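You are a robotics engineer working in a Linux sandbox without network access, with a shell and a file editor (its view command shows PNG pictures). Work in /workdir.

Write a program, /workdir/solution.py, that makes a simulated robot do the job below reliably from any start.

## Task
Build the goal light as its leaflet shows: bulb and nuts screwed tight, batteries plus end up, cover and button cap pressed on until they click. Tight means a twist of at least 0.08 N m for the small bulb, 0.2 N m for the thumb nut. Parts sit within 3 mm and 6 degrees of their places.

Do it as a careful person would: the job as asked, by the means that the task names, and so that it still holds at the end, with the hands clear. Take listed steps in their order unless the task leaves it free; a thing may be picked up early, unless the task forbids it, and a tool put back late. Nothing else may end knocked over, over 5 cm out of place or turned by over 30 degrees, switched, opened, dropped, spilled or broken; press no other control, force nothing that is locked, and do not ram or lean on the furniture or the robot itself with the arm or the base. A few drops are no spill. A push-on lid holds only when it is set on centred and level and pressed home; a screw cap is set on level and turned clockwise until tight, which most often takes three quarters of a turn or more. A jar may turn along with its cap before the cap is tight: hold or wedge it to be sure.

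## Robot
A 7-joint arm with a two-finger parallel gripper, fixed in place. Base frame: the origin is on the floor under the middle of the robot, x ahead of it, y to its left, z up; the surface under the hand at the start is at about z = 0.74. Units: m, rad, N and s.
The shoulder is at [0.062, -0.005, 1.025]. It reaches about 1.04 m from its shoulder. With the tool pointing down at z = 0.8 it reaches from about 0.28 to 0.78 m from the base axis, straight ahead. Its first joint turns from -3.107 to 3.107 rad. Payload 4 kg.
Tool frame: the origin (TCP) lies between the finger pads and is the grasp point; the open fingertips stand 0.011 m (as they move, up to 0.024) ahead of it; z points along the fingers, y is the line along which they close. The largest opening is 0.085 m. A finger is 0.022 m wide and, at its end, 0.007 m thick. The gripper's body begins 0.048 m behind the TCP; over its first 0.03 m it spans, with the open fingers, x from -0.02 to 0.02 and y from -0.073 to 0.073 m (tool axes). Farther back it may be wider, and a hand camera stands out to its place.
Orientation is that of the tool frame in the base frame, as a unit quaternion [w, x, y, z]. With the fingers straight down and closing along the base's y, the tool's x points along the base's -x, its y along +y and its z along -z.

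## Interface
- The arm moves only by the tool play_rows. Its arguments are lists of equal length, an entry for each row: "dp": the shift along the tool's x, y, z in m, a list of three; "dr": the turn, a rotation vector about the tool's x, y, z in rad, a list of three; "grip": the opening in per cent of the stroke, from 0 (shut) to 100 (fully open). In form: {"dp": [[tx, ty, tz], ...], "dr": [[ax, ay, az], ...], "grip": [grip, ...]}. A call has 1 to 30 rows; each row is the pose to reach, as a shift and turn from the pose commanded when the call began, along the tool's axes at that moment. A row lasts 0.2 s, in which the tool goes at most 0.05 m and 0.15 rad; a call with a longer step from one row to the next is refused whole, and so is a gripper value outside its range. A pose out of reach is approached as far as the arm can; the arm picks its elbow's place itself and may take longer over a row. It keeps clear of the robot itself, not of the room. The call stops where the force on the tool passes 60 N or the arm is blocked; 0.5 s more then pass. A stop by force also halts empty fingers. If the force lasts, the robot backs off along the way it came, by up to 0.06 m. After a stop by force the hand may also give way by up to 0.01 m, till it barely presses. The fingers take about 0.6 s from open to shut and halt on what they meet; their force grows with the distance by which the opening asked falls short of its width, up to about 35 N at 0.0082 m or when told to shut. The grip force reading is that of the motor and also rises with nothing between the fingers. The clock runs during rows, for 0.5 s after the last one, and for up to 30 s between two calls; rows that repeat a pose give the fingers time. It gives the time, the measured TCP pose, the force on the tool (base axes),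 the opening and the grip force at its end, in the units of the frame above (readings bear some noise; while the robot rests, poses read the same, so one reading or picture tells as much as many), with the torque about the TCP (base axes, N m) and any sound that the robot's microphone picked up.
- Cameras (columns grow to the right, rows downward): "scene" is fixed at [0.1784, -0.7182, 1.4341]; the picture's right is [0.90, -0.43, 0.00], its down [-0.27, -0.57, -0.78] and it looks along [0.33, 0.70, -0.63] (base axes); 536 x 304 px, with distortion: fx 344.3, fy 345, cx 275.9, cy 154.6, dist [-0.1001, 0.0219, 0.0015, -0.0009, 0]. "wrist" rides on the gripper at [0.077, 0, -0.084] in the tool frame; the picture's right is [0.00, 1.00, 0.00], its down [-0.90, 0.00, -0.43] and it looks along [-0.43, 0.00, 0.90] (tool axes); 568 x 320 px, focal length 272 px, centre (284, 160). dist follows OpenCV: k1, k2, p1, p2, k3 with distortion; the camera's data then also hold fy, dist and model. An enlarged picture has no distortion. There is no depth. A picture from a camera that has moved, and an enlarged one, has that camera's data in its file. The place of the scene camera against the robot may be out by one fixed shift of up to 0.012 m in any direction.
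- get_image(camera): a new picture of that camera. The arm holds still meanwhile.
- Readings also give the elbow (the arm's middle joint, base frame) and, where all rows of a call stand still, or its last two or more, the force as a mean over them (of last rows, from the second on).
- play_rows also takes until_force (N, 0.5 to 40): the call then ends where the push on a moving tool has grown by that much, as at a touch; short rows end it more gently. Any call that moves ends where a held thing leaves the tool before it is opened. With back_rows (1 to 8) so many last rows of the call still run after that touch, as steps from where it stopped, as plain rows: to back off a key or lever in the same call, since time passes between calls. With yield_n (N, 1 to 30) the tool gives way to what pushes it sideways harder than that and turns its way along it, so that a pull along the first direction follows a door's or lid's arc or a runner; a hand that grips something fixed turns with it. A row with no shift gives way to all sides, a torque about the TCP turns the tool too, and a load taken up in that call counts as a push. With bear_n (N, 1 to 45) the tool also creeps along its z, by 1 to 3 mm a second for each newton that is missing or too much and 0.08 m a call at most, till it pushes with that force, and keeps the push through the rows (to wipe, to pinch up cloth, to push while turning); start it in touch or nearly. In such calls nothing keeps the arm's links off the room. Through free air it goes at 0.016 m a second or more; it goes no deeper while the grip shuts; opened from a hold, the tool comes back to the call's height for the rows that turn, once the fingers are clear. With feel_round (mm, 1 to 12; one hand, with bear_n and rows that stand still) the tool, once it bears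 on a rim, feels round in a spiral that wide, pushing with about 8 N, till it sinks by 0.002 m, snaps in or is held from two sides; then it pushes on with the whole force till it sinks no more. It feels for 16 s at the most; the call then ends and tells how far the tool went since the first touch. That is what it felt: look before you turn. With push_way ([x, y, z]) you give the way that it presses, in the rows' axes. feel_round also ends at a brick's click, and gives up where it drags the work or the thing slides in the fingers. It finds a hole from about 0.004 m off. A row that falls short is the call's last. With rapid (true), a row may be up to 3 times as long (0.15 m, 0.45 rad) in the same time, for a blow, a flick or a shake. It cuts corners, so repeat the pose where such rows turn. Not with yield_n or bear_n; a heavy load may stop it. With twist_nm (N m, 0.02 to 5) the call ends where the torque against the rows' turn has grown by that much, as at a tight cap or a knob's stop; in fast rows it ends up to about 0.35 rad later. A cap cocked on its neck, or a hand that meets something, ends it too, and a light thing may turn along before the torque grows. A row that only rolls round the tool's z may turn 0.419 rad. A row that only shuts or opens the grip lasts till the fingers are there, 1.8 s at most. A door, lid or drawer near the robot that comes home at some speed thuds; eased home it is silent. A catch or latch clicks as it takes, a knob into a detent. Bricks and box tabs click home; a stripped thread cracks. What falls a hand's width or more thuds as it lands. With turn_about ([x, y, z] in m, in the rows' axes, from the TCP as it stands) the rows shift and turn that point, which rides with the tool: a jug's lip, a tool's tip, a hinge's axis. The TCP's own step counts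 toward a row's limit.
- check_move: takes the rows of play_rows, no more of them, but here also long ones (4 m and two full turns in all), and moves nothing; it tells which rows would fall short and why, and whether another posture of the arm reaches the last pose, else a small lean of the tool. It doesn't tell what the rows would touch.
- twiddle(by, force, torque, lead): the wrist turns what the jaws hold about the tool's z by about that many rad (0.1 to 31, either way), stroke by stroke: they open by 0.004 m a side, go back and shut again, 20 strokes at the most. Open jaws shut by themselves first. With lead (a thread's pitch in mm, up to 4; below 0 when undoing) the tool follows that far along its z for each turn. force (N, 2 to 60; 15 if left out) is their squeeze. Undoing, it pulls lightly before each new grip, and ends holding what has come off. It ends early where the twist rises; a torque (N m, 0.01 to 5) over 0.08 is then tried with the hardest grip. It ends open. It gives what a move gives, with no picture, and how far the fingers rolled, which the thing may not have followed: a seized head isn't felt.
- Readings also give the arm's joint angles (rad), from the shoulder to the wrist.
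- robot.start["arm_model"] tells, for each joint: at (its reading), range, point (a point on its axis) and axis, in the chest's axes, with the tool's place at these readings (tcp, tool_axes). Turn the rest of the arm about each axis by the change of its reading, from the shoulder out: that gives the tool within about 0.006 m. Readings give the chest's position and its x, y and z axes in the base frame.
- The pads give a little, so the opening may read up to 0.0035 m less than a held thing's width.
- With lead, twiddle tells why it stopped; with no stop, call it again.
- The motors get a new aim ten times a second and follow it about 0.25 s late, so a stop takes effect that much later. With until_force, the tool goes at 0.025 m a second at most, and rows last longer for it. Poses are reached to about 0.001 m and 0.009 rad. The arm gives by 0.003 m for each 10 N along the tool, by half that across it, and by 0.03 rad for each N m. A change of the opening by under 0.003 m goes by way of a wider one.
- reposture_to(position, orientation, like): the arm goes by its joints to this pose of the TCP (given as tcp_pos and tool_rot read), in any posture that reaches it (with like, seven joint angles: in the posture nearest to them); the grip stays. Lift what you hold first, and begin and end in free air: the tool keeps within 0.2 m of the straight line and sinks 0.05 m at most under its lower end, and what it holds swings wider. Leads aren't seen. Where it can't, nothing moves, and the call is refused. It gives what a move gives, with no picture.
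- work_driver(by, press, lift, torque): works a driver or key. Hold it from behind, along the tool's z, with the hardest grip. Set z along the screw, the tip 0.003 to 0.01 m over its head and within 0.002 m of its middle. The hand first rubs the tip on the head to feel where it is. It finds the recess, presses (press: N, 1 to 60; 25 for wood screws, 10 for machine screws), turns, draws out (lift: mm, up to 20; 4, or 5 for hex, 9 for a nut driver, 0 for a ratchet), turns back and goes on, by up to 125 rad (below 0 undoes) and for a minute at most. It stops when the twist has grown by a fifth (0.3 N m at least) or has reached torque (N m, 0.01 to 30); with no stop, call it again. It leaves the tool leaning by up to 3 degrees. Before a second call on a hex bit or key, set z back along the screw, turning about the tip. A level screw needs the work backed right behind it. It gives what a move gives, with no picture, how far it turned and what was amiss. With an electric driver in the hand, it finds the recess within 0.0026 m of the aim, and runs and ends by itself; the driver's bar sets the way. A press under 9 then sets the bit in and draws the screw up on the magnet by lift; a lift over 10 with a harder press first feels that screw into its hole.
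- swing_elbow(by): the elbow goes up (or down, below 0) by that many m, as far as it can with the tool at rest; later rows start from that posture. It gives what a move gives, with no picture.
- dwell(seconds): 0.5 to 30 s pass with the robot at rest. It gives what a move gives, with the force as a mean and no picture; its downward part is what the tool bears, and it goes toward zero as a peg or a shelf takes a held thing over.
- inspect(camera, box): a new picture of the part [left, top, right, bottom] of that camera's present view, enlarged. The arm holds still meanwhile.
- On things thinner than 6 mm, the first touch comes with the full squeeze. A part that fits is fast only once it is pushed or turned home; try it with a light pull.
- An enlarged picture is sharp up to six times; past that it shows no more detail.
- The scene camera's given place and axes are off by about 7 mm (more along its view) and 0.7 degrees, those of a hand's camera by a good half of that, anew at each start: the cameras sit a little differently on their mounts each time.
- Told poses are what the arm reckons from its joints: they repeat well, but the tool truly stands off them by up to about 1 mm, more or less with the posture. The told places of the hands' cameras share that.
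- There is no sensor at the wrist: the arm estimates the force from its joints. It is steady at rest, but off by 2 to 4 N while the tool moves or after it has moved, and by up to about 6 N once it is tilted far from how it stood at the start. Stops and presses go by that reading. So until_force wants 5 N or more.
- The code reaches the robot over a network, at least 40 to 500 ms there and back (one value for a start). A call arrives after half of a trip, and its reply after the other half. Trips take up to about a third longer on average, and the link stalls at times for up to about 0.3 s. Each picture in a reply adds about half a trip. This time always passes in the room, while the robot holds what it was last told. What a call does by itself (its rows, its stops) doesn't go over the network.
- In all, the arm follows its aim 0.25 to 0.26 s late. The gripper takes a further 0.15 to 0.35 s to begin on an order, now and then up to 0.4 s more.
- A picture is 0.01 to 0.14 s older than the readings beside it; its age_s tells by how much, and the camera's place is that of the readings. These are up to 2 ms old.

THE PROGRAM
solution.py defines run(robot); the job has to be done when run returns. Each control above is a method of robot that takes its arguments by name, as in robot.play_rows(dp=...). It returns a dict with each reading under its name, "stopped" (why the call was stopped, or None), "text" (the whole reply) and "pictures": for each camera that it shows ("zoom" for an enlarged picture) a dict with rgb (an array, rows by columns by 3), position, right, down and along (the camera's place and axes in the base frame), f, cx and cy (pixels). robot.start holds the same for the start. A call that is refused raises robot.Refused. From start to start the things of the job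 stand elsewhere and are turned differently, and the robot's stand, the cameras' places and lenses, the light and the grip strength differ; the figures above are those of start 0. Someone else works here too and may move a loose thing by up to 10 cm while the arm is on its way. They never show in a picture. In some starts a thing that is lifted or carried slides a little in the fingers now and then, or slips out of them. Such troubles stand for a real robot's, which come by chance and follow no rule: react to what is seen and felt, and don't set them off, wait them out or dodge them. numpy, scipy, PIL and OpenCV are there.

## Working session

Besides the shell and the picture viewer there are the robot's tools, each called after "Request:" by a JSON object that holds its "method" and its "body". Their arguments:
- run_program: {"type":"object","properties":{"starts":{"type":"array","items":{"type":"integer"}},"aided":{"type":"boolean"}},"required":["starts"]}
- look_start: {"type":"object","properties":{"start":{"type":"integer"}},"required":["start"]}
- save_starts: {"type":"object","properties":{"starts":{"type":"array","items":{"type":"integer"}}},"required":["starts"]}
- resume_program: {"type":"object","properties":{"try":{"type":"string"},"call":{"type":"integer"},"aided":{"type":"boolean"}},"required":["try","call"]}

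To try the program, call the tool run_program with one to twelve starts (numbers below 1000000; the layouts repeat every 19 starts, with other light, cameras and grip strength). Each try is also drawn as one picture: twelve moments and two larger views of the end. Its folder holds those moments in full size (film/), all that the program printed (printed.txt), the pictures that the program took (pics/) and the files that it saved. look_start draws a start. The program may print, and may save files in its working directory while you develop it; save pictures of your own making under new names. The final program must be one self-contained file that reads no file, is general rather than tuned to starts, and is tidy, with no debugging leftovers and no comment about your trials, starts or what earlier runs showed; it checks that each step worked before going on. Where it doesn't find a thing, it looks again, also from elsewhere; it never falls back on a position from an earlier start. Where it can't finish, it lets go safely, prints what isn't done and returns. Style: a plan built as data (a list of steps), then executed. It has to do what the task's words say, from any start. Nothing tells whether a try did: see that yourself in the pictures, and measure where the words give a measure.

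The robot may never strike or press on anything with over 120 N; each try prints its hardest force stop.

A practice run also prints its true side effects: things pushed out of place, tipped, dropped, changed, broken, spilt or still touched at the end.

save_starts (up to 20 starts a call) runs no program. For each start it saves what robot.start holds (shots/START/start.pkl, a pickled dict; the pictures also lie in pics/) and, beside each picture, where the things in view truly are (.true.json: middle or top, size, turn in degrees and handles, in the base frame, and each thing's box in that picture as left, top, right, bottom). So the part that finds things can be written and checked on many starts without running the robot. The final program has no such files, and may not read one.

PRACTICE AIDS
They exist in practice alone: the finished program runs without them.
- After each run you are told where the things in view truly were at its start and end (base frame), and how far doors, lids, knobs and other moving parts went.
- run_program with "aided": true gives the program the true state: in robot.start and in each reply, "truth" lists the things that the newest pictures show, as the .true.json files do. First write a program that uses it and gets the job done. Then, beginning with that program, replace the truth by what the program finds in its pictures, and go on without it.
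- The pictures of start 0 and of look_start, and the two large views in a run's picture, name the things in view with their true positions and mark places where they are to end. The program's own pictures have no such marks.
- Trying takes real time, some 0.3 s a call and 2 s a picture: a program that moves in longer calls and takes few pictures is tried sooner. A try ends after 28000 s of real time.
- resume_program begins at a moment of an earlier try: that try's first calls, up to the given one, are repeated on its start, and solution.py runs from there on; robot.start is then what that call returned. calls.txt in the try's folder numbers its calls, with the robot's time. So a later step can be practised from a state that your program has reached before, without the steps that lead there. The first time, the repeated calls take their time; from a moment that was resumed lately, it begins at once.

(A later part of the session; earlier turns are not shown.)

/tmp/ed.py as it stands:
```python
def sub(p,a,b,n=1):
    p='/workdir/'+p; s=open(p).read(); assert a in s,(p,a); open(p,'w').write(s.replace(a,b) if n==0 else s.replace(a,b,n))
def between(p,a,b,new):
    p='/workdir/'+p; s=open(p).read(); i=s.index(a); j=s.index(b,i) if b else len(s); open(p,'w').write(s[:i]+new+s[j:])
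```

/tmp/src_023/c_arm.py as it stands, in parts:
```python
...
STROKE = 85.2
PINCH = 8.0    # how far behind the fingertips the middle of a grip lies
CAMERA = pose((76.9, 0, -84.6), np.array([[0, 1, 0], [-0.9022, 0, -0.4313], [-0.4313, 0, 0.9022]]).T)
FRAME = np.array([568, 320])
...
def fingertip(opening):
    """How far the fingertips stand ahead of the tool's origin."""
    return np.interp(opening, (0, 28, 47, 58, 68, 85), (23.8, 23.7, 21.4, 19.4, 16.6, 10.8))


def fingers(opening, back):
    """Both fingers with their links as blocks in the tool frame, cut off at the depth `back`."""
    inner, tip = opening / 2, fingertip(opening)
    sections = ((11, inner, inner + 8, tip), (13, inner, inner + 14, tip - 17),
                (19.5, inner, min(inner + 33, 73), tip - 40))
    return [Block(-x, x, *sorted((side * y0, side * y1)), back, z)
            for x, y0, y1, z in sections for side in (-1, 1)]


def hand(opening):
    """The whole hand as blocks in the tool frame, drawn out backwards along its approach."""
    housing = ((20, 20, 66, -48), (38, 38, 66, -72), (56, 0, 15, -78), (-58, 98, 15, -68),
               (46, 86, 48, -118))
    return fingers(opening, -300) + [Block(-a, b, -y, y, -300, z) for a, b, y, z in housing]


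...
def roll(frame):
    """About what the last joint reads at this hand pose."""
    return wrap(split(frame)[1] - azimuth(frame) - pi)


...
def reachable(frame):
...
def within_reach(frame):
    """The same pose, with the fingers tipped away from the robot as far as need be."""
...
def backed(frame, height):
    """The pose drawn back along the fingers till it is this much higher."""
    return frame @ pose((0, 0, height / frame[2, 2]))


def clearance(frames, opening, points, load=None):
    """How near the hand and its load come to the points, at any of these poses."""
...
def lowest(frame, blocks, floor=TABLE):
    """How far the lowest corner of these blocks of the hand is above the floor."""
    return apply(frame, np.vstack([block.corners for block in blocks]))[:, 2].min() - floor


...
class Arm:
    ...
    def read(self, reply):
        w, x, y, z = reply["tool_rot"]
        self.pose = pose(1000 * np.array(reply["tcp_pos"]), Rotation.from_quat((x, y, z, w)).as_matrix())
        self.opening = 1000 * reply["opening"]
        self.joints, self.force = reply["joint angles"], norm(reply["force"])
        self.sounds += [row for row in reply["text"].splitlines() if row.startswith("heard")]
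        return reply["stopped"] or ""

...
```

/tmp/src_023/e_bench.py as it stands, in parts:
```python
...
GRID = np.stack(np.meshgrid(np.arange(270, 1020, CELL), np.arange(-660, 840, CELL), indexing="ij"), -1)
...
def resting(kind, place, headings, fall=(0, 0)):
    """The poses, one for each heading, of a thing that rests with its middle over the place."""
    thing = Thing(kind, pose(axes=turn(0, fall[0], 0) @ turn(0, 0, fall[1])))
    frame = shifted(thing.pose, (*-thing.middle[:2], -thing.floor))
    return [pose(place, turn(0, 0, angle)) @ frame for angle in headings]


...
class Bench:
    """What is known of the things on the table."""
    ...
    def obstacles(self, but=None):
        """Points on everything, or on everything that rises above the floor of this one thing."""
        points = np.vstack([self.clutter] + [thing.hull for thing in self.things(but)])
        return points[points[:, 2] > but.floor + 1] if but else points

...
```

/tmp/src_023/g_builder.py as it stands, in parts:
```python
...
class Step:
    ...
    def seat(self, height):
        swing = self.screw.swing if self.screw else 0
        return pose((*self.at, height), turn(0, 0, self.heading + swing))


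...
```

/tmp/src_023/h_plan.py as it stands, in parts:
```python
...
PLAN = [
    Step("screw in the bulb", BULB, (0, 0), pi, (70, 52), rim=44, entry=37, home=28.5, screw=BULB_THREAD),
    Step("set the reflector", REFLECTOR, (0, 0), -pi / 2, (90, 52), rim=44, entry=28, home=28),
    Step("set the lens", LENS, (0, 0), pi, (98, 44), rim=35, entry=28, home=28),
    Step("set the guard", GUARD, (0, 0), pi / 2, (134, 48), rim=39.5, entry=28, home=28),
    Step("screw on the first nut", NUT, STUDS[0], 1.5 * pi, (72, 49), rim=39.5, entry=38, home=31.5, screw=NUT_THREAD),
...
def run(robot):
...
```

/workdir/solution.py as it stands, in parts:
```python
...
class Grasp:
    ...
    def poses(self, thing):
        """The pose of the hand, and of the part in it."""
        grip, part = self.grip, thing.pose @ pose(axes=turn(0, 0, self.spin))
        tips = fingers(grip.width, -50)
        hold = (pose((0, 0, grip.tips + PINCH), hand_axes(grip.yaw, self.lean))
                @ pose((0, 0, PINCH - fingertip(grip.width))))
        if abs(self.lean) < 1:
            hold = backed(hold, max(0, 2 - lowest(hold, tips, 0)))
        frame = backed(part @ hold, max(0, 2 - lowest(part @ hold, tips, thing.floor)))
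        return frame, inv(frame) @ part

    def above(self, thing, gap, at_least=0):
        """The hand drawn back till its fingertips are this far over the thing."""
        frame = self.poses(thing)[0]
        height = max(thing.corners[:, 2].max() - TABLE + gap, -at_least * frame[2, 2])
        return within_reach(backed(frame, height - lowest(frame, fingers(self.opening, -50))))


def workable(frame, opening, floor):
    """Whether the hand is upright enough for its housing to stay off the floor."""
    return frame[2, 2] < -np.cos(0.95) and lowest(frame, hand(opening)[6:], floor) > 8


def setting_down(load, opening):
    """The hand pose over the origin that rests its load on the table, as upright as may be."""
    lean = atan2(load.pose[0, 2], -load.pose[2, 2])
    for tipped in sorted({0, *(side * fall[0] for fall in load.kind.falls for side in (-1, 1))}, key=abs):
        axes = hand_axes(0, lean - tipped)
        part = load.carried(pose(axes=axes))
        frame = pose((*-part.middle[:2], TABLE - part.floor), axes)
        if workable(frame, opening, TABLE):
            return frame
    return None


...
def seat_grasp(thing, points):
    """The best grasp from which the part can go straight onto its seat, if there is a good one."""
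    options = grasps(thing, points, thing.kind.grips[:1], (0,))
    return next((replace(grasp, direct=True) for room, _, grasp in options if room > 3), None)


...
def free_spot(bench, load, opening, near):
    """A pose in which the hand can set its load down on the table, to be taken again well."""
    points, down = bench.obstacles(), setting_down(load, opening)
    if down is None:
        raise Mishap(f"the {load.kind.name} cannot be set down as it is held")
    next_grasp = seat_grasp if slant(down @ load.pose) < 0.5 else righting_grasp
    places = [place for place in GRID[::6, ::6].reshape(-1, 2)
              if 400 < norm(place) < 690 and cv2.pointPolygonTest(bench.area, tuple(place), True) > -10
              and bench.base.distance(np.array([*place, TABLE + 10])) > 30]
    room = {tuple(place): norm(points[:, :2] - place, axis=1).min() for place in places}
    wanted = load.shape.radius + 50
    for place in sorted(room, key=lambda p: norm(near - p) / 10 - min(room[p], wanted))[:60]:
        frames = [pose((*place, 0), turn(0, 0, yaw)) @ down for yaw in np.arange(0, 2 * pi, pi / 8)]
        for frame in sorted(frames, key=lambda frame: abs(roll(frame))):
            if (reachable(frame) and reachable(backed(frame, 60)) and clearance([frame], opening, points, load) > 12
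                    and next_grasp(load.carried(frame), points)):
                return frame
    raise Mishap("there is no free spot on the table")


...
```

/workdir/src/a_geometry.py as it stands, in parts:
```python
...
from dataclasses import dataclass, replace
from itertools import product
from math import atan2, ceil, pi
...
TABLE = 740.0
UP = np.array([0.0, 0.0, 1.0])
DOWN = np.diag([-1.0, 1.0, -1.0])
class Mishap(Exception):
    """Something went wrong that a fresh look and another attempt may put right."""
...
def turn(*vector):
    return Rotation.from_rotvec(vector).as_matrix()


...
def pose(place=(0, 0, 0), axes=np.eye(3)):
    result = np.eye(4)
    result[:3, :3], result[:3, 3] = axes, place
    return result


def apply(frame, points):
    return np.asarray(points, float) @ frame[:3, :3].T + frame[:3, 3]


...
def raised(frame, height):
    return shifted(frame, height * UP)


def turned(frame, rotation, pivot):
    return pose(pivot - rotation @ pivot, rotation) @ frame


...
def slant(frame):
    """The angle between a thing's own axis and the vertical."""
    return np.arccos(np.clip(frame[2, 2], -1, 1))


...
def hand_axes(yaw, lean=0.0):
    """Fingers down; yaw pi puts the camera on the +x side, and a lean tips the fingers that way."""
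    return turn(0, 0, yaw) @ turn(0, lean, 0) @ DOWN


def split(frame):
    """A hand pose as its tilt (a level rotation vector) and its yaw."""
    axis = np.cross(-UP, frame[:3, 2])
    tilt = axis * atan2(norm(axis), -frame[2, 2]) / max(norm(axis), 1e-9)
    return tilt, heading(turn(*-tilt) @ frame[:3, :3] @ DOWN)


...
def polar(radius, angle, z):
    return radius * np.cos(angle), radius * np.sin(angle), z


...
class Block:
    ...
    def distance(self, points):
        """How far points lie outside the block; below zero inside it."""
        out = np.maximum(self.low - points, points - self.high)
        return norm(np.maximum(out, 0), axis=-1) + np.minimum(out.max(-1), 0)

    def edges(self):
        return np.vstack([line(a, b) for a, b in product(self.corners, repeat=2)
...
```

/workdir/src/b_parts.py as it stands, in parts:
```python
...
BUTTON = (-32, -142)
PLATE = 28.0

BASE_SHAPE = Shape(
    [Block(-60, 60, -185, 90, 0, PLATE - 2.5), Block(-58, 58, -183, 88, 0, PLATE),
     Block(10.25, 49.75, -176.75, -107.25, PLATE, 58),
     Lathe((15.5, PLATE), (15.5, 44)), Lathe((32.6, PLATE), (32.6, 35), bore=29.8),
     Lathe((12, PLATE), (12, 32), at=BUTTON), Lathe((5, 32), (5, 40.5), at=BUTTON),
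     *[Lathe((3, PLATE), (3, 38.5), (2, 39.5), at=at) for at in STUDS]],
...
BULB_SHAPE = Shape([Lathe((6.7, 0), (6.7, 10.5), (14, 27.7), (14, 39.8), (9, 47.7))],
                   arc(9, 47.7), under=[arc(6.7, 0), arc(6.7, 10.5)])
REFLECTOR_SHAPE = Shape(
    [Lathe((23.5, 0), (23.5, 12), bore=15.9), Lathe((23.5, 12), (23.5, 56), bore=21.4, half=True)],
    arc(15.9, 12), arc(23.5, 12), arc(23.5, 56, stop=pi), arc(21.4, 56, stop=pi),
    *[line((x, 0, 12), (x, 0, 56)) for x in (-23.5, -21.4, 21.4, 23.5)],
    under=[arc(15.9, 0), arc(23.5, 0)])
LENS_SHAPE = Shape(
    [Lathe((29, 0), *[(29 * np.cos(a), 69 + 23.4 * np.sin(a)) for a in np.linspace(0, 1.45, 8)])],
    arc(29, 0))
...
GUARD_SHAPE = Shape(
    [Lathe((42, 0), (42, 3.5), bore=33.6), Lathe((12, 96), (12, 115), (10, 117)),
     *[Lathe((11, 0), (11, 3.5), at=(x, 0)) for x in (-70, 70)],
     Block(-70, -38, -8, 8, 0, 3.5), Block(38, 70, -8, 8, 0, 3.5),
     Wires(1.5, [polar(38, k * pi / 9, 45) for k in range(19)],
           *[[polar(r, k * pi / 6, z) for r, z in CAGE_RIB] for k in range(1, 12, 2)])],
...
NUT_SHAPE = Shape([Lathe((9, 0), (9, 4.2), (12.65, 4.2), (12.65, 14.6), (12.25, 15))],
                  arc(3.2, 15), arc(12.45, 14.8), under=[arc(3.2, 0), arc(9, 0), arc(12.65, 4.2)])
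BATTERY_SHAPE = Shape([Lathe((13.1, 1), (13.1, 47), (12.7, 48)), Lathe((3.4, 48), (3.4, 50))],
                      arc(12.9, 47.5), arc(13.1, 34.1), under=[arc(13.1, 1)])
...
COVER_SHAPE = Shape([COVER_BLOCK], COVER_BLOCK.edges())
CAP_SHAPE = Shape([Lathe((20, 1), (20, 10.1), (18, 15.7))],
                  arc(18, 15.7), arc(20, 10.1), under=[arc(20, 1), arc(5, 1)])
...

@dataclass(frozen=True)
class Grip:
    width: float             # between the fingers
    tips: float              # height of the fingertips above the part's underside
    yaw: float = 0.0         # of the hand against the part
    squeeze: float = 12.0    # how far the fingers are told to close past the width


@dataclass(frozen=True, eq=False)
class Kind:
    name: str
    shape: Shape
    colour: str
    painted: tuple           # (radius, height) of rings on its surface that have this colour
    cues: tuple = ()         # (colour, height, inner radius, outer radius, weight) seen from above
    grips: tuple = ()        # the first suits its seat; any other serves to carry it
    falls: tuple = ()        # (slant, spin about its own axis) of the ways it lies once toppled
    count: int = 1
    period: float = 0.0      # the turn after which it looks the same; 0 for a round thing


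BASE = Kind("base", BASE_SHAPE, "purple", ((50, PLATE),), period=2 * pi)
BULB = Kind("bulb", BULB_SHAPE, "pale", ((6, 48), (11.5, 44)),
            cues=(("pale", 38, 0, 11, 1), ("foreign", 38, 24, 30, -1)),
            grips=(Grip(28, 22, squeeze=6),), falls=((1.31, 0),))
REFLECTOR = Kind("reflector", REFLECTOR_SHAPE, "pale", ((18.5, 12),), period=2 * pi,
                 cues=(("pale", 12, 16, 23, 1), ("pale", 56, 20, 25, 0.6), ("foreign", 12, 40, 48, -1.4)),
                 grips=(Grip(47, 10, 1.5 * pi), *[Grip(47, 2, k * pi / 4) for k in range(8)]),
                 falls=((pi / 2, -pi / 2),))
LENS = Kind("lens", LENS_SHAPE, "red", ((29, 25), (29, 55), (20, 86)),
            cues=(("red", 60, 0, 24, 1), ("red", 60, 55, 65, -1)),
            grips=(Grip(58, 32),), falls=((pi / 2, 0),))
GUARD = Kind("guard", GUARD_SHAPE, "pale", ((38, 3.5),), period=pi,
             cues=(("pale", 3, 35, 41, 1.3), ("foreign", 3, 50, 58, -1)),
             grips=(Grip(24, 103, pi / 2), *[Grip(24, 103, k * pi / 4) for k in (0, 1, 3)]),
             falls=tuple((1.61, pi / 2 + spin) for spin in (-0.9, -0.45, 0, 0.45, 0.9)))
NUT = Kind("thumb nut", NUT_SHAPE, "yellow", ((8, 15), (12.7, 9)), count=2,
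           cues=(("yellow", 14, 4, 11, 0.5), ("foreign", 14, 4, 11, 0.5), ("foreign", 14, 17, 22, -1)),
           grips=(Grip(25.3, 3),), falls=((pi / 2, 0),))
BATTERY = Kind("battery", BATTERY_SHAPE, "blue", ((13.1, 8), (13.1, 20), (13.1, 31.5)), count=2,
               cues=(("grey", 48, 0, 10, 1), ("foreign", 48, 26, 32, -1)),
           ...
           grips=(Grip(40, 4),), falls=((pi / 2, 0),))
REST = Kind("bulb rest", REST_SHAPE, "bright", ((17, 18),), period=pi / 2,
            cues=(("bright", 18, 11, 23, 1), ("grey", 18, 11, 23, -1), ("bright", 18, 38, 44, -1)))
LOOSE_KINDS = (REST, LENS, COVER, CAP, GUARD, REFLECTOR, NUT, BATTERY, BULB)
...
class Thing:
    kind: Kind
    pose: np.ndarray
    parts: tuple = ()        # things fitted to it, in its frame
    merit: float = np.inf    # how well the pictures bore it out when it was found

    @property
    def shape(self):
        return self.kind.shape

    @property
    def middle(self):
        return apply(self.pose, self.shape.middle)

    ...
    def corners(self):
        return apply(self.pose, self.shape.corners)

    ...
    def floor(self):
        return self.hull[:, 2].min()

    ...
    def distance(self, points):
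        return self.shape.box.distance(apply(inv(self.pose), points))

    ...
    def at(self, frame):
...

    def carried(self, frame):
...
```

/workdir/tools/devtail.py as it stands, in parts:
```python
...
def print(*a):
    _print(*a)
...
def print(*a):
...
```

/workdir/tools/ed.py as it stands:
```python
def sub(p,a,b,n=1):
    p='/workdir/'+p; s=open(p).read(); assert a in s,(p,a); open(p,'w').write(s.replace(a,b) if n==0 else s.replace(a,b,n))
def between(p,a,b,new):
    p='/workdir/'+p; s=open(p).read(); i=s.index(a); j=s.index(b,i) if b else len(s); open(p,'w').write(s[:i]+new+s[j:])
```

```bash
cd /workdir; cat > /tmp/e.py <<'E'
from ed import *
between('src/b_parts.py','@dataclass(frozen=True)\nclass Grip','REST = Kind','''@dataclass(frozen=True)
class Grip:
    width: float             # between the fingers
    tips: float              # height of the fingertips above the part's underside
    yaw: float = 0.0         # of the hand against the part
    squeeze: float = 12.0    # how far the fingers are told to close past the width
    slack: float = 5.0       # how much less deep the fingers may take it
    lengthwise: bool = False


def end_grips(length, squeeze=12.0):
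    """The two grips that close on a round part's ends."""
    return tuple(Grip(length, length / 2 - PINCH, yaw, squeeze, lengthwise=True) for yaw in (0, pi))


@dataclass(frozen=True, eq=False)
class Kind:
    name: str
    shape: Shape
    colour: str
    painted: tuple           # (radius, height) of rings on its surface that have this colour
    cues: tuple = ()         # (colour, height, inner radius, outer radius, weight) seen from above
    grips: tuple = ()        # the first suits its seat; any other serves to carry it
    falls: tuple = ()        # (slant, spin about its own axis) of the ways it lies once toppled
    leeway: float = 0.25     # how far from a way of resting it may be let go
    count: int = 1
    period: float = 0.0      # the turn after which it looks the same; 0 for a round thing


UPRIGHT, ON_SIDE, UPSIDE_DOWN = (0, 0), (pi / 2, 0), (pi, 0)

BASE = Kind("base", BASE_SHAPE, "purple", ((50, PLATE),), period=2 * pi)
BULB = Kind("bulb", BULB_SHAPE, "pale", ((6, 48), (11.5, 44), (14, 34)), leeway=0.1,
            cues=(("pale", 38, 0, 11, 1), ("foreign", 38, 24, 30, -1)),
            grips=(Grip(28, 22, squeeze=6), *end_grips(47.7, squeeze=6)),
            falls=((1.31, 0), ON_SIDE, UPSIDE_DOWN))
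REFLECTOR = Kind("reflector", REFLECTOR_SHAPE, "pale", ((18.5, 12), (23.5, 6)), period=2 * pi, leeway=0.45,
                 cues=(("pale", 12, 16, 23, 1), ("pale", 56, 20, 25, 0.6), ("foreign", 12, 40, 48, -1.4)),
                 grips=(Grip(47, 10, 1.5 * pi), *[Grip(47, 2, k * pi / 8) for k in range(16)]),
                 falls=((pi / 2, -pi / 2), (2.06, pi / 2), UPSIDE_DOWN))
LENS = Kind("lens", LENS_SHAPE, "red", ((29, 25), (29, 55), (20, 86)),
            cues=(("red", 60, 0, 24, 1), ("red", 60, 55, 65, -1)),
            grips=(Grip(58, 32),), falls=(ON_SIDE,))
GUARD = Kind("guard", GUARD_SHAPE, "pale", ((38, 3.5), (12, 106)), period=pi, leeway=0.4,
             cues=(("pale", 3, 35, 41, 1.3), ("foreign", 3, 50, 58, -1)),
             grips=tuple(Grip(24, 103, pi / 2 + k * pi / 8) for k in range(8)),
             falls=((1.65, 1.21), (1.65, 1.93), (1.77, 1.05), (1.77, 2.09), (2.12, 0)))
NUT = Kind("thumb nut", NUT_SHAPE, "yellow", ((8, 15), (12.7, 9), (6, 0)), count=2,
           cues=(("yellow", 14, 4, 11, 0.5), ("foreign", 14, 4, 11, 0.5), ("foreign", 14, 17, 22, -1)),
           grips=(Grip(25.3, 3), *end_grips(15)), falls=(ON_SIDE, UPSIDE_DOWN))
BATTERY = Kind("battery", BATTERY_SHAPE, "blue", ((13.1, 8), (13.1, 20), (13.1, 31.5)), count=2,
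               cues=(("grey", 48, 0, 10, 1), ("foreign", 48, 26, 32, -1)),
               grips=(Grip(26.2, 33), Grip(26.2, 17), *end_grips(50)), falls=(ON_SIDE, UPSIDE_DOWN))
COVER = Kind("battery cover", COVER_SHAPE, "black", ((10, 37), (20, 37), (23.2, 18)), period=pi,
             cues=(("black", 37, 0, 22, 1), ("black", 37, 50, 58, -1)),
             grips=(Grip(46.5, 14, slack=15), Grip(76.9, 14, pi / 2, slack=15)),
             falls=(ON_SIDE, (pi / 2, pi / 2), UPSIDE_DOWN))
CAP = Kind("button cap", CAP_SHAPE, "yellow", ((14, 16), (20, 6), (14, 1)),
           cues=(("yellow", 15, 0, 17, 0.6), ("foreign", 15, 0, 17, 0.4), ("foreign", 15, 26, 32, -1)),
           grips=(Grip(40, 4), *end_grips(15.7)), falls=(ON_SIDE, UPSIDE_DOWN))
''')
sub('src/b_parts.py','''    merit: float = np.inf    # how well the pictures bore it out when it was found
''','''    merit: float = np.inf    # how well the pictures bore it out when it was found
''')
sub('src/b_parts.py','''PLATE = 28.0
''','''PLATE = 28.0
PINCH = 8.0    # how far behind the fingertips the middle of a grip lies
''')
sub('src/c_arm.py','''PINCH = 8.0    # how far behind the fingertips the middle of a grip lies
''','')
E
tools/py /tmp/e.py; cat > src/f_grasps.py <<'E'
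# ---------------------------------------------------------------- ways to take hold

LEANS = np.arange(-31, 32) * 0.1


@dataclass
class Grasp:
    grip: Grip
    spin: float              # the turn about the part's own axis, which leaves it looking the same
    lean: float              # of the hand against the part, about the closing line
    back: float = 0.0        # how much less deep than usual
    opening: float = STROKE
    room: float = 0.0        # between the hand and other things
    leaves: float = 0.0      # the slant in which the part can be set down again
    direct: bool = False     # whether the part can go straight onto its seat

    def poses(self, thing):
        """The pose of the hand, and of the part in it."""
        grip, part = self.grip, thing.pose @ pose(axes=turn(0, 0, self.spin))
        tips = fingers(grip.width, -50)
        axes = turn(pi / 2 * grip.lengthwise, 0, 0) @ hand_axes(grip.yaw, self.lean)
        hold = pose((0, 0, grip.tips + PINCH), axes) @ pose((0, 0, PINCH - fingertip(grip.width) - self.back))
        if abs(self.lean) < 1 and not grip.lengthwise:
            hold = raised(hold, max(0, 2 - lowest(hold, tips, 0)))
        frame = raised(part @ hold, max(0, 2 - lowest(part @ hold, tips, thing.floor)))
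        return frame, inv(frame) @ part

    def above(self, thing, gap, at_least=0):
        """The hand drawn back till its fingertips are this far over the thing."""
        frame = self.poses(thing)[0]
        height = max(thing.corners[:, 2].max() - TABLE + gap, -at_least * frame[2, 2])
        return within_reach(backed(frame, height - lowest(frame, fingers(self.opening, -50))))


def workable(frame, opening, floor):
    """Whether the hand is upright enough for its housing to stay off the floor."""
    return frame[2, 2] < -np.cos(0.95) and lowest(frame, hand(opening)[6:], floor) > 8


def setting_down(load, opening):
    """The hand pose over the origin that rests its load on the table, as upright as may be.

    With it come the slant in which the load will rest, and by how much it has to tip to get there.
    """
    kind = load.kind
    for tipped, spin in (UPRIGHT, *kind.falls):
        spins = spin + np.arange(0, 2 * pi - 0.01, kind.period or pi / 48)
        ups = np.column_stack(polar(-np.sin(tipped), -spins, np.cos(tipped) + 0 * spins))
        up = max(ups @ (DOWN @ load.pose[:3, :3]).T, key=lambda up: up[2])
        for short in np.linspace(0, kind.leeway, 4):
            axis, angle = np.cross(up, UP), max(np.arccos(min(up[2], 1)) - short, 0)
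            if angle < 0.95:
                frame = over_origin(load, turn(*axis * angle / max(norm(axis), 1e-9)) @ DOWN)
                if workable(frame, opening, TABLE):
                    return frame, tipped, short
    return over_origin(load, DOWN), pi, 1.0


def over_origin(load, axes):
    part = load.carried(pose(axes=axes))
    return pose((*-part.middle[:2], TABLE - part.floor), axes)


def options(thing, grips, leans, backs):
    """The grasps that the arm reaches, each with its cost."""
    for grip in grips:
        spins = np.arange(0, 2 * pi - 0.01, 2 * pi if grip.lengthwise else thing.kind.period or pi / 24)
        for spin in spins:
            axes = thing.pose[:3, :3] @ turn(0, 0, spin) @ turn(pi / 2 * grip.lengthwise, 0, 0)
            axes = axes @ turn(0, 0, grip.yaw)
            askew = abs(axes[2, 1])
            for lean, back in product(leans if askew < 0.45 else (), backs):
                if axes[2] @ (np.sin(lean), 0, np.cos(lean)) < 0.58:
                    continue
                grasp = Grasp(grip, spin, lean, back * grip.slack)
                frame, hold = grasp.poses(thing)
                if reachable(frame) and reachable(raised(frame, 25)) and workable(frame, grip.width, thing.floor):
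                    down, grasp.leaves, short = setting_down(Thing(thing.kind, hold), grip.width)
                    tilt = max(norm(split(frame)[0]), norm(split(down)[0]))
                    awkward = 6 * tilt + 10 * askew + 15 * short + 0.7 * abs(roll(frame)) + 4 * back
                    yield 15 * grasp.leaves + awkward, grasp


def choose(thing, points, grips, leans, backs=(0,)):
    """The grasp that costs least and has the most room, if there is one that touches nothing else."""
    best, least = None, np.inf
    for cost, grasp in sorted(options(thing, grips, leans, backs), key=lambda option: option[0]):
        if cost - 14 > least:
            break
        frame, width = grasp.poses(thing)[0], grasp.grip.width
        if clearance([frame], width + 4, thing.hull) < 0:
            continue
        shut = min(clearance([frame], width, points), 14)
        for spare, risk in ((18, 0), (9, 2), (5, 12)):
            opening = min(width + spare, STROKE)
            room = min(clearance([frame], opening, points), shut)
            total = cost + risk - room + 12 * max(3 - room, 0)
            if room > -1 and total < least:
                best, least = replace(grasp, opening=opening, room=room), total
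    return best


def seat_grasp(thing, points):
    """The best grasp from which the part can go straight onto its seat, if there is a good one."""
    grasp = choose(thing, points, thing.kind.grips[:1], (0,)) if slant(thing.pose) < 0.2 else None
    return replace(grasp, direct=True) if grasp and grasp.room > 3 else None


def carrying_grasp(thing, points):
    """The best grasp to take the part to a better place, and to right it if it has toppled."""
    return choose(thing, points, thing.kind.grips, LEANS, (0, 1))


def promising(thing, points):
    """Whether the part can be taken onto its seat from here or, if it has toppled, be righted."""
    if slant(thing.pose) < 0.5:
        return bool(seat_grasp(thing, points))
    grasp = carrying_grasp(thing, points)
    return bool(grasp) and grasp.leaves < slant(thing.pose) - 0.4


def free_spots(bench, load, down, opening, near):
    """Poses in which the hand can set its load down on the table, the best places first."""
    points = bench.obstacles()
    places = [place for place in GRID[::6, ::6].reshape(-1, 2)
              if 400 < norm(place) < 690 and cv2.pointPolygonTest(bench.area, tuple(place), True) > -10
              and bench.base.distance(np.array([*place, TABLE + 10])) > 30]
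    room = {tuple(place): norm(points[:, :2] - place, axis=1).min() for place in places}
    wanted = load.shape.radius + 50 + 50 * norm(split(down)[0])
    for place in sorted(room, key=lambda p: norm(near - p) / 10 - min(room[p], wanted))[:60]:
        frames = [pose((*place, 0), turn(0, 0, yaw)) @ down for yaw in np.arange(0, 2 * pi, pi / 8)]
        for frame in sorted(frames, key=lambda frame: abs(roll(frame))):
            if reachable(frame) and reachable(backed(frame, 60)) and clearance([frame], opening, points, load) > 12:
                yield frame


def at_rest(thing, tipped):
    """The thing as it settles on the table, in this slant, once it is let go."""
    axis = np.cross(UP, thing.pose[:3, 2])
    swing = axis / max(norm(axis), 1e-9) * (tipped - slant(thing.pose))
    thing = thing.at(turned(thing.pose, turn(*swing), thing.corners[thing.corners[:, 2].argmin()]))
    return thing.at(raised(thing.pose, TABLE - thing.floor))


def free_spot(bench, load, opening, near):
    """Where the hand best sets its load down to take it again, and the slant in which it will rest."""
    down, tipped, _ = setting_down(load, opening)
    first = None
    for frame, _ in zip(free_spots(bench, load, down, opening, near), range(48)):
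        if promising(at_rest(load.carried(frame), tipped), bench.obstacles()):
            return frame, tipped
        first = frame if first is None else first
    if first is None:
        raise Mishap("there is no free spot on the table")
    return first, tipped
E
cat > /tmp/g.py <<'E'
from load import *
import time,sys
def bench0():
    b=Bench(); b.base=Thing(BASE,pose((620,85,TABLE)))
    b.area=cv2.convexHull(np.float32([(400,-300),(850,-300),(850,400),(400,400)]))[:,0]
    return b
def plan(b,t,verbose=False):
    seq=[]
    for i in range(6):
        P=b.obstacles(t); g=seat_grasp(t,P) or carrying_grasp(t,P)
        if not g: return seq+['NOWAY']
        if g.direct: return seq+['ok']
        f,h=g.poses(t); load=Thing(t.kind,h)
        fr,tp=free_spot(b,load,g.grip.width+12,f[:2,3])
        seq.append(f"{'L' if g.grip.lengthwise else 'd'} tilt{norm(split(f)[0]):.2f}/{norm(split(fr)[0]):.2f} r{g.room:.0f} o{g.opening-g.grip.width:.0f} b{g.back:.0f} f{lowest(fr,fingers(g.grip.width,-50)):.0f} ->{slant(load.carried(fr).pose):.2f}")
        t=at_rest(load.carried(fr),tp)
    return seq+['LOOP']
if __name__=='__main__':
    b=bench0()
    for K in LOOSE_KINDS[1:]:
        for fall in K.falls:
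            t0=time.time(); t=Thing(K,resting(K,(520,-220,TABLE),[1.0],fall)[0])
            print(K.name,np.round(fall,2),*plan(b,t),round(time.time()-t0,1),sep=' | ')
E
tools/py /tmp/g.py
```

```text
lens | [1.57 0.  ] | d tilt0.77/0.80 r14 o18 b0 f27 ->0.00 | ok | 0.4
battery cover | [1.57 0.  ] | d tilt0.77/0.80 r14 o18 b0 f9 ->0.00 | ok | 0.1
battery cover | [1.57 1.57] | d tilt0.87/0.70 r14 o8 b0 f9 ->0.00 | ok | 0.1
battery cover | [3.14 0.  ] | d tilt0.64/0.93 r14 o8 b0 f10 ->1.57 | d tilt0.67/0.90 r14 o8 b0 f8 ->0.00 | ok | 0.3
button cap | [1.57 0.  ] | d tilt0.87/0.70 r14 o18 b0 f2 ->0.00 | ok | 0.5
button cap | [3.14 0.  ] | d tilt0.84/0.73 r14 o18 b0 f7 ->1.57 | d tilt0.87/0.70 r14 o18 b0 f2 ->0.00 | ok | 2.0
guard | [1.65 1.21] | d tilt0.65/0.87 r14 o18 b0 f102 ->0.13 | ok | 0.2
guard | [1.65 1.93] | d tilt0.65/0.87 r14 o18 b0 f102 ->0.13 | ok | 0.2
guard | [1.77 1.05] | d tilt0.78/0.87 r14 o18 b0 f102 ->0.13 | ok | 0.1
guard | [1.77 2.09] | d tilt0.81/0.87 r14 o18 b0 f104 ->0.13 | ok | 0.2
guard | [2.12 0.  ] | d tilt0.82/0.90 r3 o18 b5 f123 ->0.40 | ok | 0.2
reflector | [ 1.57 -1.57] | d tilt0.87/0.70 r14 o18 b0 f2 ->0.00 | ok | 0.2
reflector | [2.06 1.57] | d tilt0.76/0.85 r14 o18 b0 f6 ->0.45 | ok | 0.2
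reflector | [3.14 0.  ] | d tilt0.64/0.93 r14 o18 b0 f10 ->1.57 | d tilt0.77/0.80 r14 o18 b0 f5 ->0.00 | ok | 0.8
thumb nut | [1.57 0.  ] | d tilt0.87/0.70 r14 o18 b0 f2 ->0.00 | ok | 0.5
thumb nut | [3.14 0.  ] | d tilt0.84/0.73 r14 o18 b0 f-1 ->1.57 | d tilt0.87/0.70 r14 o18 b0 f2 ->0.00 | ok | 2.0
battery | [1.57 0.  ] | d tilt0.77/0.80 r14 o18 b0 f12 ->0.00 | ok | 0.7
battery | [3.14 0.  ] | d tilt0.84/0.73 r14 o18 b0 f-0 ->1.57 | d tilt0.77/0.80 r14 o18 b0 f12 ->0.00 | ok | 3.9
bulb | [1.31 0.  ] | d tilt0.61/0.70 r14 o18 b0 f17 ->0.00 | ok | 0.4
bulb | [1.57 0.  ] | d tilt0.77/0.80 r14 o18 b0 f17 ->0.00 | ok | 0.4
bulb | [3.14 0.  ] | d tilt0.84/0.73 r14 o18 b0 f1 ->1.57 | d tilt0.77/0.80 r14 o18 b0 f17 ->0.00 | ok | 2.3
```

```bash
cd /workdir; cat > /tmp/e.py <<'E'
from ed import *
sub('src/f_grasps.py','return over_origin(load, DOWN), pi, 1.0','return over_origin(load, DOWN), slant(pose(axes=DOWN) @ load.pose), 1.0')
E
tools/py /tmp/e.py; cat > /tmp/g2.py <<'E'
exec(open('/tmp/g.py').read().split("if __name__")[0])
from collections import Counter
rng=np.random.default_rng(int(sys.argv[1]))
for K in LOOSE_KINDS[1:]:
    b=bench0(); k=[s.kind for s in PLAN].index(K)+(K.count-1)
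    b.base.parts=tuple(Thing(s.kind,s.seat(s.home)) for s in PLAN[:k])
    H=b.base.hull; H=H[H[:,2]>TABLE+1]
    for fall in (UPRIGHT,*K.falls):
        C=Counter(); t0=time.time(); bad=[]
        for i in range(14):
            a=rng.uniform(0,2*pi); h=rng.uniform(0,2*pi); c=b.base.middle[:2]+(0,rng.uniform(-120,120))
            for d in np.arange(260,40,-1.0):
                t=Thing(K,resting(K,(*(c+d*np.array([np.cos(a),np.sin(a)])),TABLE),[h],fall)[0])
                Q=t.hull; Q=Q[Q[:,2]<TABLE+28]
                if BASE_SHAPE.solids[0].distance(apply(inv(b.base.pose),Q*(1,1,0)+(0,0,TABLE+10))).min()<1: break
            P=b.obstacles(t); g=seat_grasp(t,P) or carrying_grasp(t,P)
            r='NOWAY' if not g else 'direct' if g.direct else 'tight' if g.room<2 else 'right' if g.leaves<slant(t.pose)-.4 else 'carry'
            C[r]+=1
            if not g: bad.append(np.r_[t.middle[:2]-b.base.pose[:2,3],h].round(1).tolist())
        print(K.name,np.round(fall,2),dict(C),bad,round(time.time()-t0))
E
tools/py /tmp/g2.py 0
```

```text
Still running in the background as job /tmp/bash_jobs.1000/fa52ba02a9ab (pid 6811).
```

```bash
cat /tmp/bash_jobs.1000/fa52ba02a9ab/stdout; cat /workdir/tools/py
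```

```text
#!/bin/bash
cd /workdir; PYTHONPATH=$PYTHONPATH:/workdir/tools exec python3 "$@"
```

```bash
kill -- -$(cat /tmp/bash_jobs.1000/fa52ba02a9ab/pid); cd /workdir; cat > /tmp/e.py <<'E'
from ed import *
sub('src/a_geometry.py','    return Rotation.from_rotvec(vector).as_matrix()','    return cv2.Rodrigues(np.array(vector, float))[0]')
sub('src/a_geometry.py','from itertools import','from functools import lru_cache\nfrom itertools import')
sub('src/c_arm.py','def fingers(','@lru_cache\ndef fingers(')
sub('src/c_arm.py','def hand(','@lru_cache\ndef hand(')
E
tools/py /tmp/e.py; sed -i 's/exec python3/exec python3 -u/' tools/py; cat > /tmp/p.py <<'E'
exec(open('/tmp/g.py').read().split("if __name__")[0])
import cProfile,pstats
b=bench0(); t=Thing(LENS,resting(LENS,(620+60+30,20,TABLE),[0])[0]); t2=Thing(NUT,resting(NUT,(620-60-13.5,20,TABLE),[0],UPSIDE_DOWN)[0])
def f():
    for x in (t,t2): print(carrying_grasp(x,b.obstacles(x)))
cProfile.run('f()','/tmp/prof'); pstats.Stats('/tmp/prof').sort_stats('cumtime').print_stats(18)
E
tools/py /tmp/p.py | cut -c1-200
```

```text
Grasp(grip=Grip(width=58, tips=32, yaw=0.0, squeeze=12.0, slack=5.0, lengthwise=False), spin=np.float64(3.141592653589793), lean=np.float64(0.0), back=0.0, opening=76, room=14, leaves=0, direct=False)
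Grasp(grip=Grip(width=25.3, tips=3, yaw=0.0, squeeze=12.0, slack=5.0, lengthwise=False), spin=np.float64(3.141592653589793), lean=np.float64(-2.5), back=0.0, opening=43.3, room=np.float64(6.1299774534
Wed Dec 23 18:43:11 2026    /tmp/prof

         5084174 function calls (5005353 primitive calls) in 6.500 seconds

   Ordered by: cumulative time
   List reduced from 134 to 18 due to restriction <18>

   ncalls  tottime  percall  cumtime  percall filename:lineno(function)
        1    0.000    0.000    6.501    6.501 {built-in method builtins.exec}
        1    0.000    0.000    6.501    6.501 <string>:1(<module>)
        1    0.000    0.000    6.501    6.501 /tmp/p.py:4(f)
        2    0.000    0.000    6.501    3.250 main:1149(carrying_grasp)
        2    0.008    0.004    6.501    3.250 main:1124(choose)
     3315    0.094    0.000    3.583    0.001 main:466(clearance)
    20541    0.012    0.000    3.337    0.000 {built-in method builtins.min}
    39780    0.022    0.000    3.325    0.000 main:471(<genexpr>)
    36465    0.756    0.000    3.238    0.000 main:129(distance)
 78869/50    0.027    0.000    2.813    0.056 {built-in method builtins.sorted}
     2630    0.072    0.000    2.811    0.001 main:1104(options)
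   135281    2.394    0.000    2.394    0.000 {method 'reduce' of 'numpy.ufunc' objects}
    36465    0.013    0.000    1.623    0.000 {method 'max' of 'numpy.ndarray' objects}
     2628    0.118    0.000    1.069    0.000 main:1080(setting_down)
    13692    0.132    0.000    0.889    0.000 main:80(split)
```

```bash
cd /workdir; cat > /tmp/e.py <<'E'
from ed import *
sub('src/a_geometry.py','''        out = np.maximum(self.low - points, points - self.high)
        return norm(np.maximum(out, 0), axis=-1) + np.minimum(out.max(-1), 0)
''','''        out = np.maximum(self.low - points, points - self.high)
        most = np.maximum(np.maximum(out[..., 0], out[..., 1]), out[..., 2])
        return np.sqrt(np.maximum(out, 0) ** 2 @ np.ones(3)) + np.minimum(most, 0)
''')
between('src/f_grasps.py','def choose(','def seat_grasp','''def choose(thing, points, grips, leans, backs=(0,)):
    """The grasp that costs least and has the most room, if there is one that touches nothing else."""
    best, least, hull = None, np.inf, thing.hull
    points = points[norm(points - thing.middle, axis=1) < 300]
    for cost, grasp in sorted(options(thing, grips, leans, backs), key=lambda option: option[0]):
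        frame, width, room = grasp.poses(thing)[0], grasp.grip.width, 14
        for spare, risk in ((0, np.inf), (18, 0), (9, 2), (5, 12)):
            if room < -1 or cost + cramped(room) > least:
                break
            opening = min(width + spare, STROKE)
            free = min(clearance([frame], opening, points), room)
            total = cost + risk + cramped(free)
            room = free if spare == 0 else room
            if free > -1 and total < least and clearance([frame], width + 4, hull) > 0:
                best, least = replace(grasp, opening=opening, room=free), total
    return best


''')
between('src/f_grasps.py','def choose(','def seat_grasp','''def cramped(room):
    """The cost of having only this much room for the hand."""
    return np.interp(room, (-1, 3, 14), (60, 11, 0), left=np.inf)


def choose(thing, points, grips, leans, backs=(0,)):
    """The grasp that costs least and has the most room, if there is one that touches nothing else."""
    best, least = None, np.inf
    for cost, grasp in sorted(options(thing, grips, leans, backs), key=lambda option: option[0]):
        if cost > least:
            break
        frame, width = grasp.poses(thing)[0], grasp.grip.width
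        shut = clearance([frame], width, points)
        if cost + cramped(shut) >= least or clearance([frame], width + 4, thing.hull) < 0:
            continue
        for spare, risk in ((18, 0), (9, 2), (5, 12)):
            opening = min(width + spare, STROKE)
            room = min(clearance([frame], opening, points), shut)
            if cost + risk + cramped(room) < least:
                best, least = replace(grasp, opening=opening, room=room), cost + risk + cramped(room)
    return best


''')
E
tools/py /tmp/e.py; tools/py /tmp/p.py | cut -c1-200 | head -16; sed -i 's/range(14)/range(8)/; s/np.arange(260,40,-1.0)/np.arange(240,40,-1.0)/' /tmp/g2.py; (timeout 560 tools/py /tmp/g2.py 0)
```

```text
Grasp(grip=Grip(width=58, tips=32, yaw=0.0, squeeze=12.0, slack=5.0, lengthwise=False), spin=np.float64(3.141592653589793), lean=np.float64(0.0), back=0.0, opening=76, room=np.float64(20.0810856280231
Grasp(grip=Grip(width=25.3, tips=3, yaw=0.0, squeeze=12.0, slack=5.0, lengthwise=False), spin=np.float64(3.141592653589793), lean=np.float64(-2.5), back=0.0, opening=43.3, room=np.float64(6.1299774534
Wed Dec 23 18:43:35 2026    /tmp/prof

         4465230 function calls (4386409 primitive calls) in 3.145 seconds

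   Ordered by: cumulative time
   List reduced from 135 to 18 due to restriction <18>

   ncalls  tottime  percall  cumtime  percall filename:lineno(function)
        1    0.000    0.000    3.147    3.147 {built-in method builtins.exec}
        1    0.000    0.000    3.147    3.147 <string>:1(<module>)
        1    0.000    0.000    3.147    3.147 /tmp/p.py:4(f)
        2    0.000    0.000    3.147    1.573 main:1154(carrying_grasp)
        2    0.002    0.001    3.147    1.573 main:1130(choose)
 78869/50    0.028    0.000    2.723    0.054 {built-in method builtins.sorted}
lens [0 0] {'direct': 8} [] 0
lens [1.57 0.  ] {'right': 7, 'tight': 1} [] 2
battery cover [0 0] {'carry': 5, 'tight': 1, 'direct': 2} [] 1
battery cover [1.57 0.  ] {'carry': 6, 'right': 2} [] 1
battery cover [1.57 1.57] {'carry': 4, 'right': 1, 'tight': 2, 'NOWAY': 1} [[101.4, -145.4, 4.5]] 1
battery cover [3.14 0.  ] {'right': 7, 'carry': 1} [] 1
button cap [0 0] {'direct': 6, 'carry': 2} [] 3
button cap [1.57 0.  ] {'NOWAY': 1, 'carry': 3, 'tight': 3, 'right': 1} [[69.0, -148.7, 3.2]] 5
button cap [3.14 0.  ] {'right': 4, 'carry': 4} [] 13
guard [0 0] {'carry': 2, 'direct': 6} [] 0
guard [1.65 1.21] {'carry': 1, 'right': 6, 'NOWAY': 1} [[83.5, -230.5, 2.4]] 1
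guard [1.65 1.93] {'right': 4, 'carry': 4} [] 1
guard [1.77 1.05] {'NOWAY': 4, 'carry': 1, 'right': 3} [[-113.8, -127.7, 0.6], [119.0, -5.2, 3.0], [97.0, -12.6, 4.3], [-97.0, 51.9, 5.1]] 1
guard [1.77 2.09] {'tight': 1, 'right': 3, 'carry': 2, 'NOWAY': 2} [[-112.5, -135.9, 5.6], [-40.8, -241.4, 2.1]] 1
guard [2.12 0.  ] {'right': 4, 'NOWAY': 3, 'tight': 1} [[-115.9, -40.4, 0.1], [90.1, 126.9, 3.7], [100.0, -181.8, 2.1]] 1
reflector [0 0] {'direct': 1, 'NOWAY': 1, 'carry': 6} [[-9.3, 76.6, 0.5]] 2
reflector [ 1.57 -1.57] {'right': 4, 'NOWAY': 2, 'tight': 1, 'carry': 1} [[85.7, -142.6, 4.8], [86.9, 26.8, 1.7]] 1
reflector [2.06 1.57] {'right': 6, 'carry': 2} [] 1
reflector [3.14 0.  ] {'right': 8} [] 3
thumb nut [0 0] {'carry': 6, 'direct': 1, 'tight': 1} [] 12
thumb nut [1.57 0.  ] {'right': 1, 'carry': 5, 'tight': 2} [] 5
thumb nut [3.14 0.  ] {'carry': 2, 'right': 5, 'tight': 1} [] 13
battery [0 0] {'direct': 8} [] 1
battery [1.57 0.  ] {'right': 3, 'carry': 4, 'tight': 1} [] 6
battery [3.14 0.  ] {'carry': 3, 'right': 5} [] 26
bulb [0 0] {'carry': 3, 'direct': 5} [] 4
bulb [1.31 0.  ] {'carry': 4, 'right': 3, 'NOWAY': 1} [[-35.7, 75.9, 5.9]] 3
bulb [1.57 0.  ] {'right': 1, 'tight': 3, 'carry': 4} [] 4
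bulb [3.14 0.  ] {'carry': 6, 'right': 2} [] 11
```

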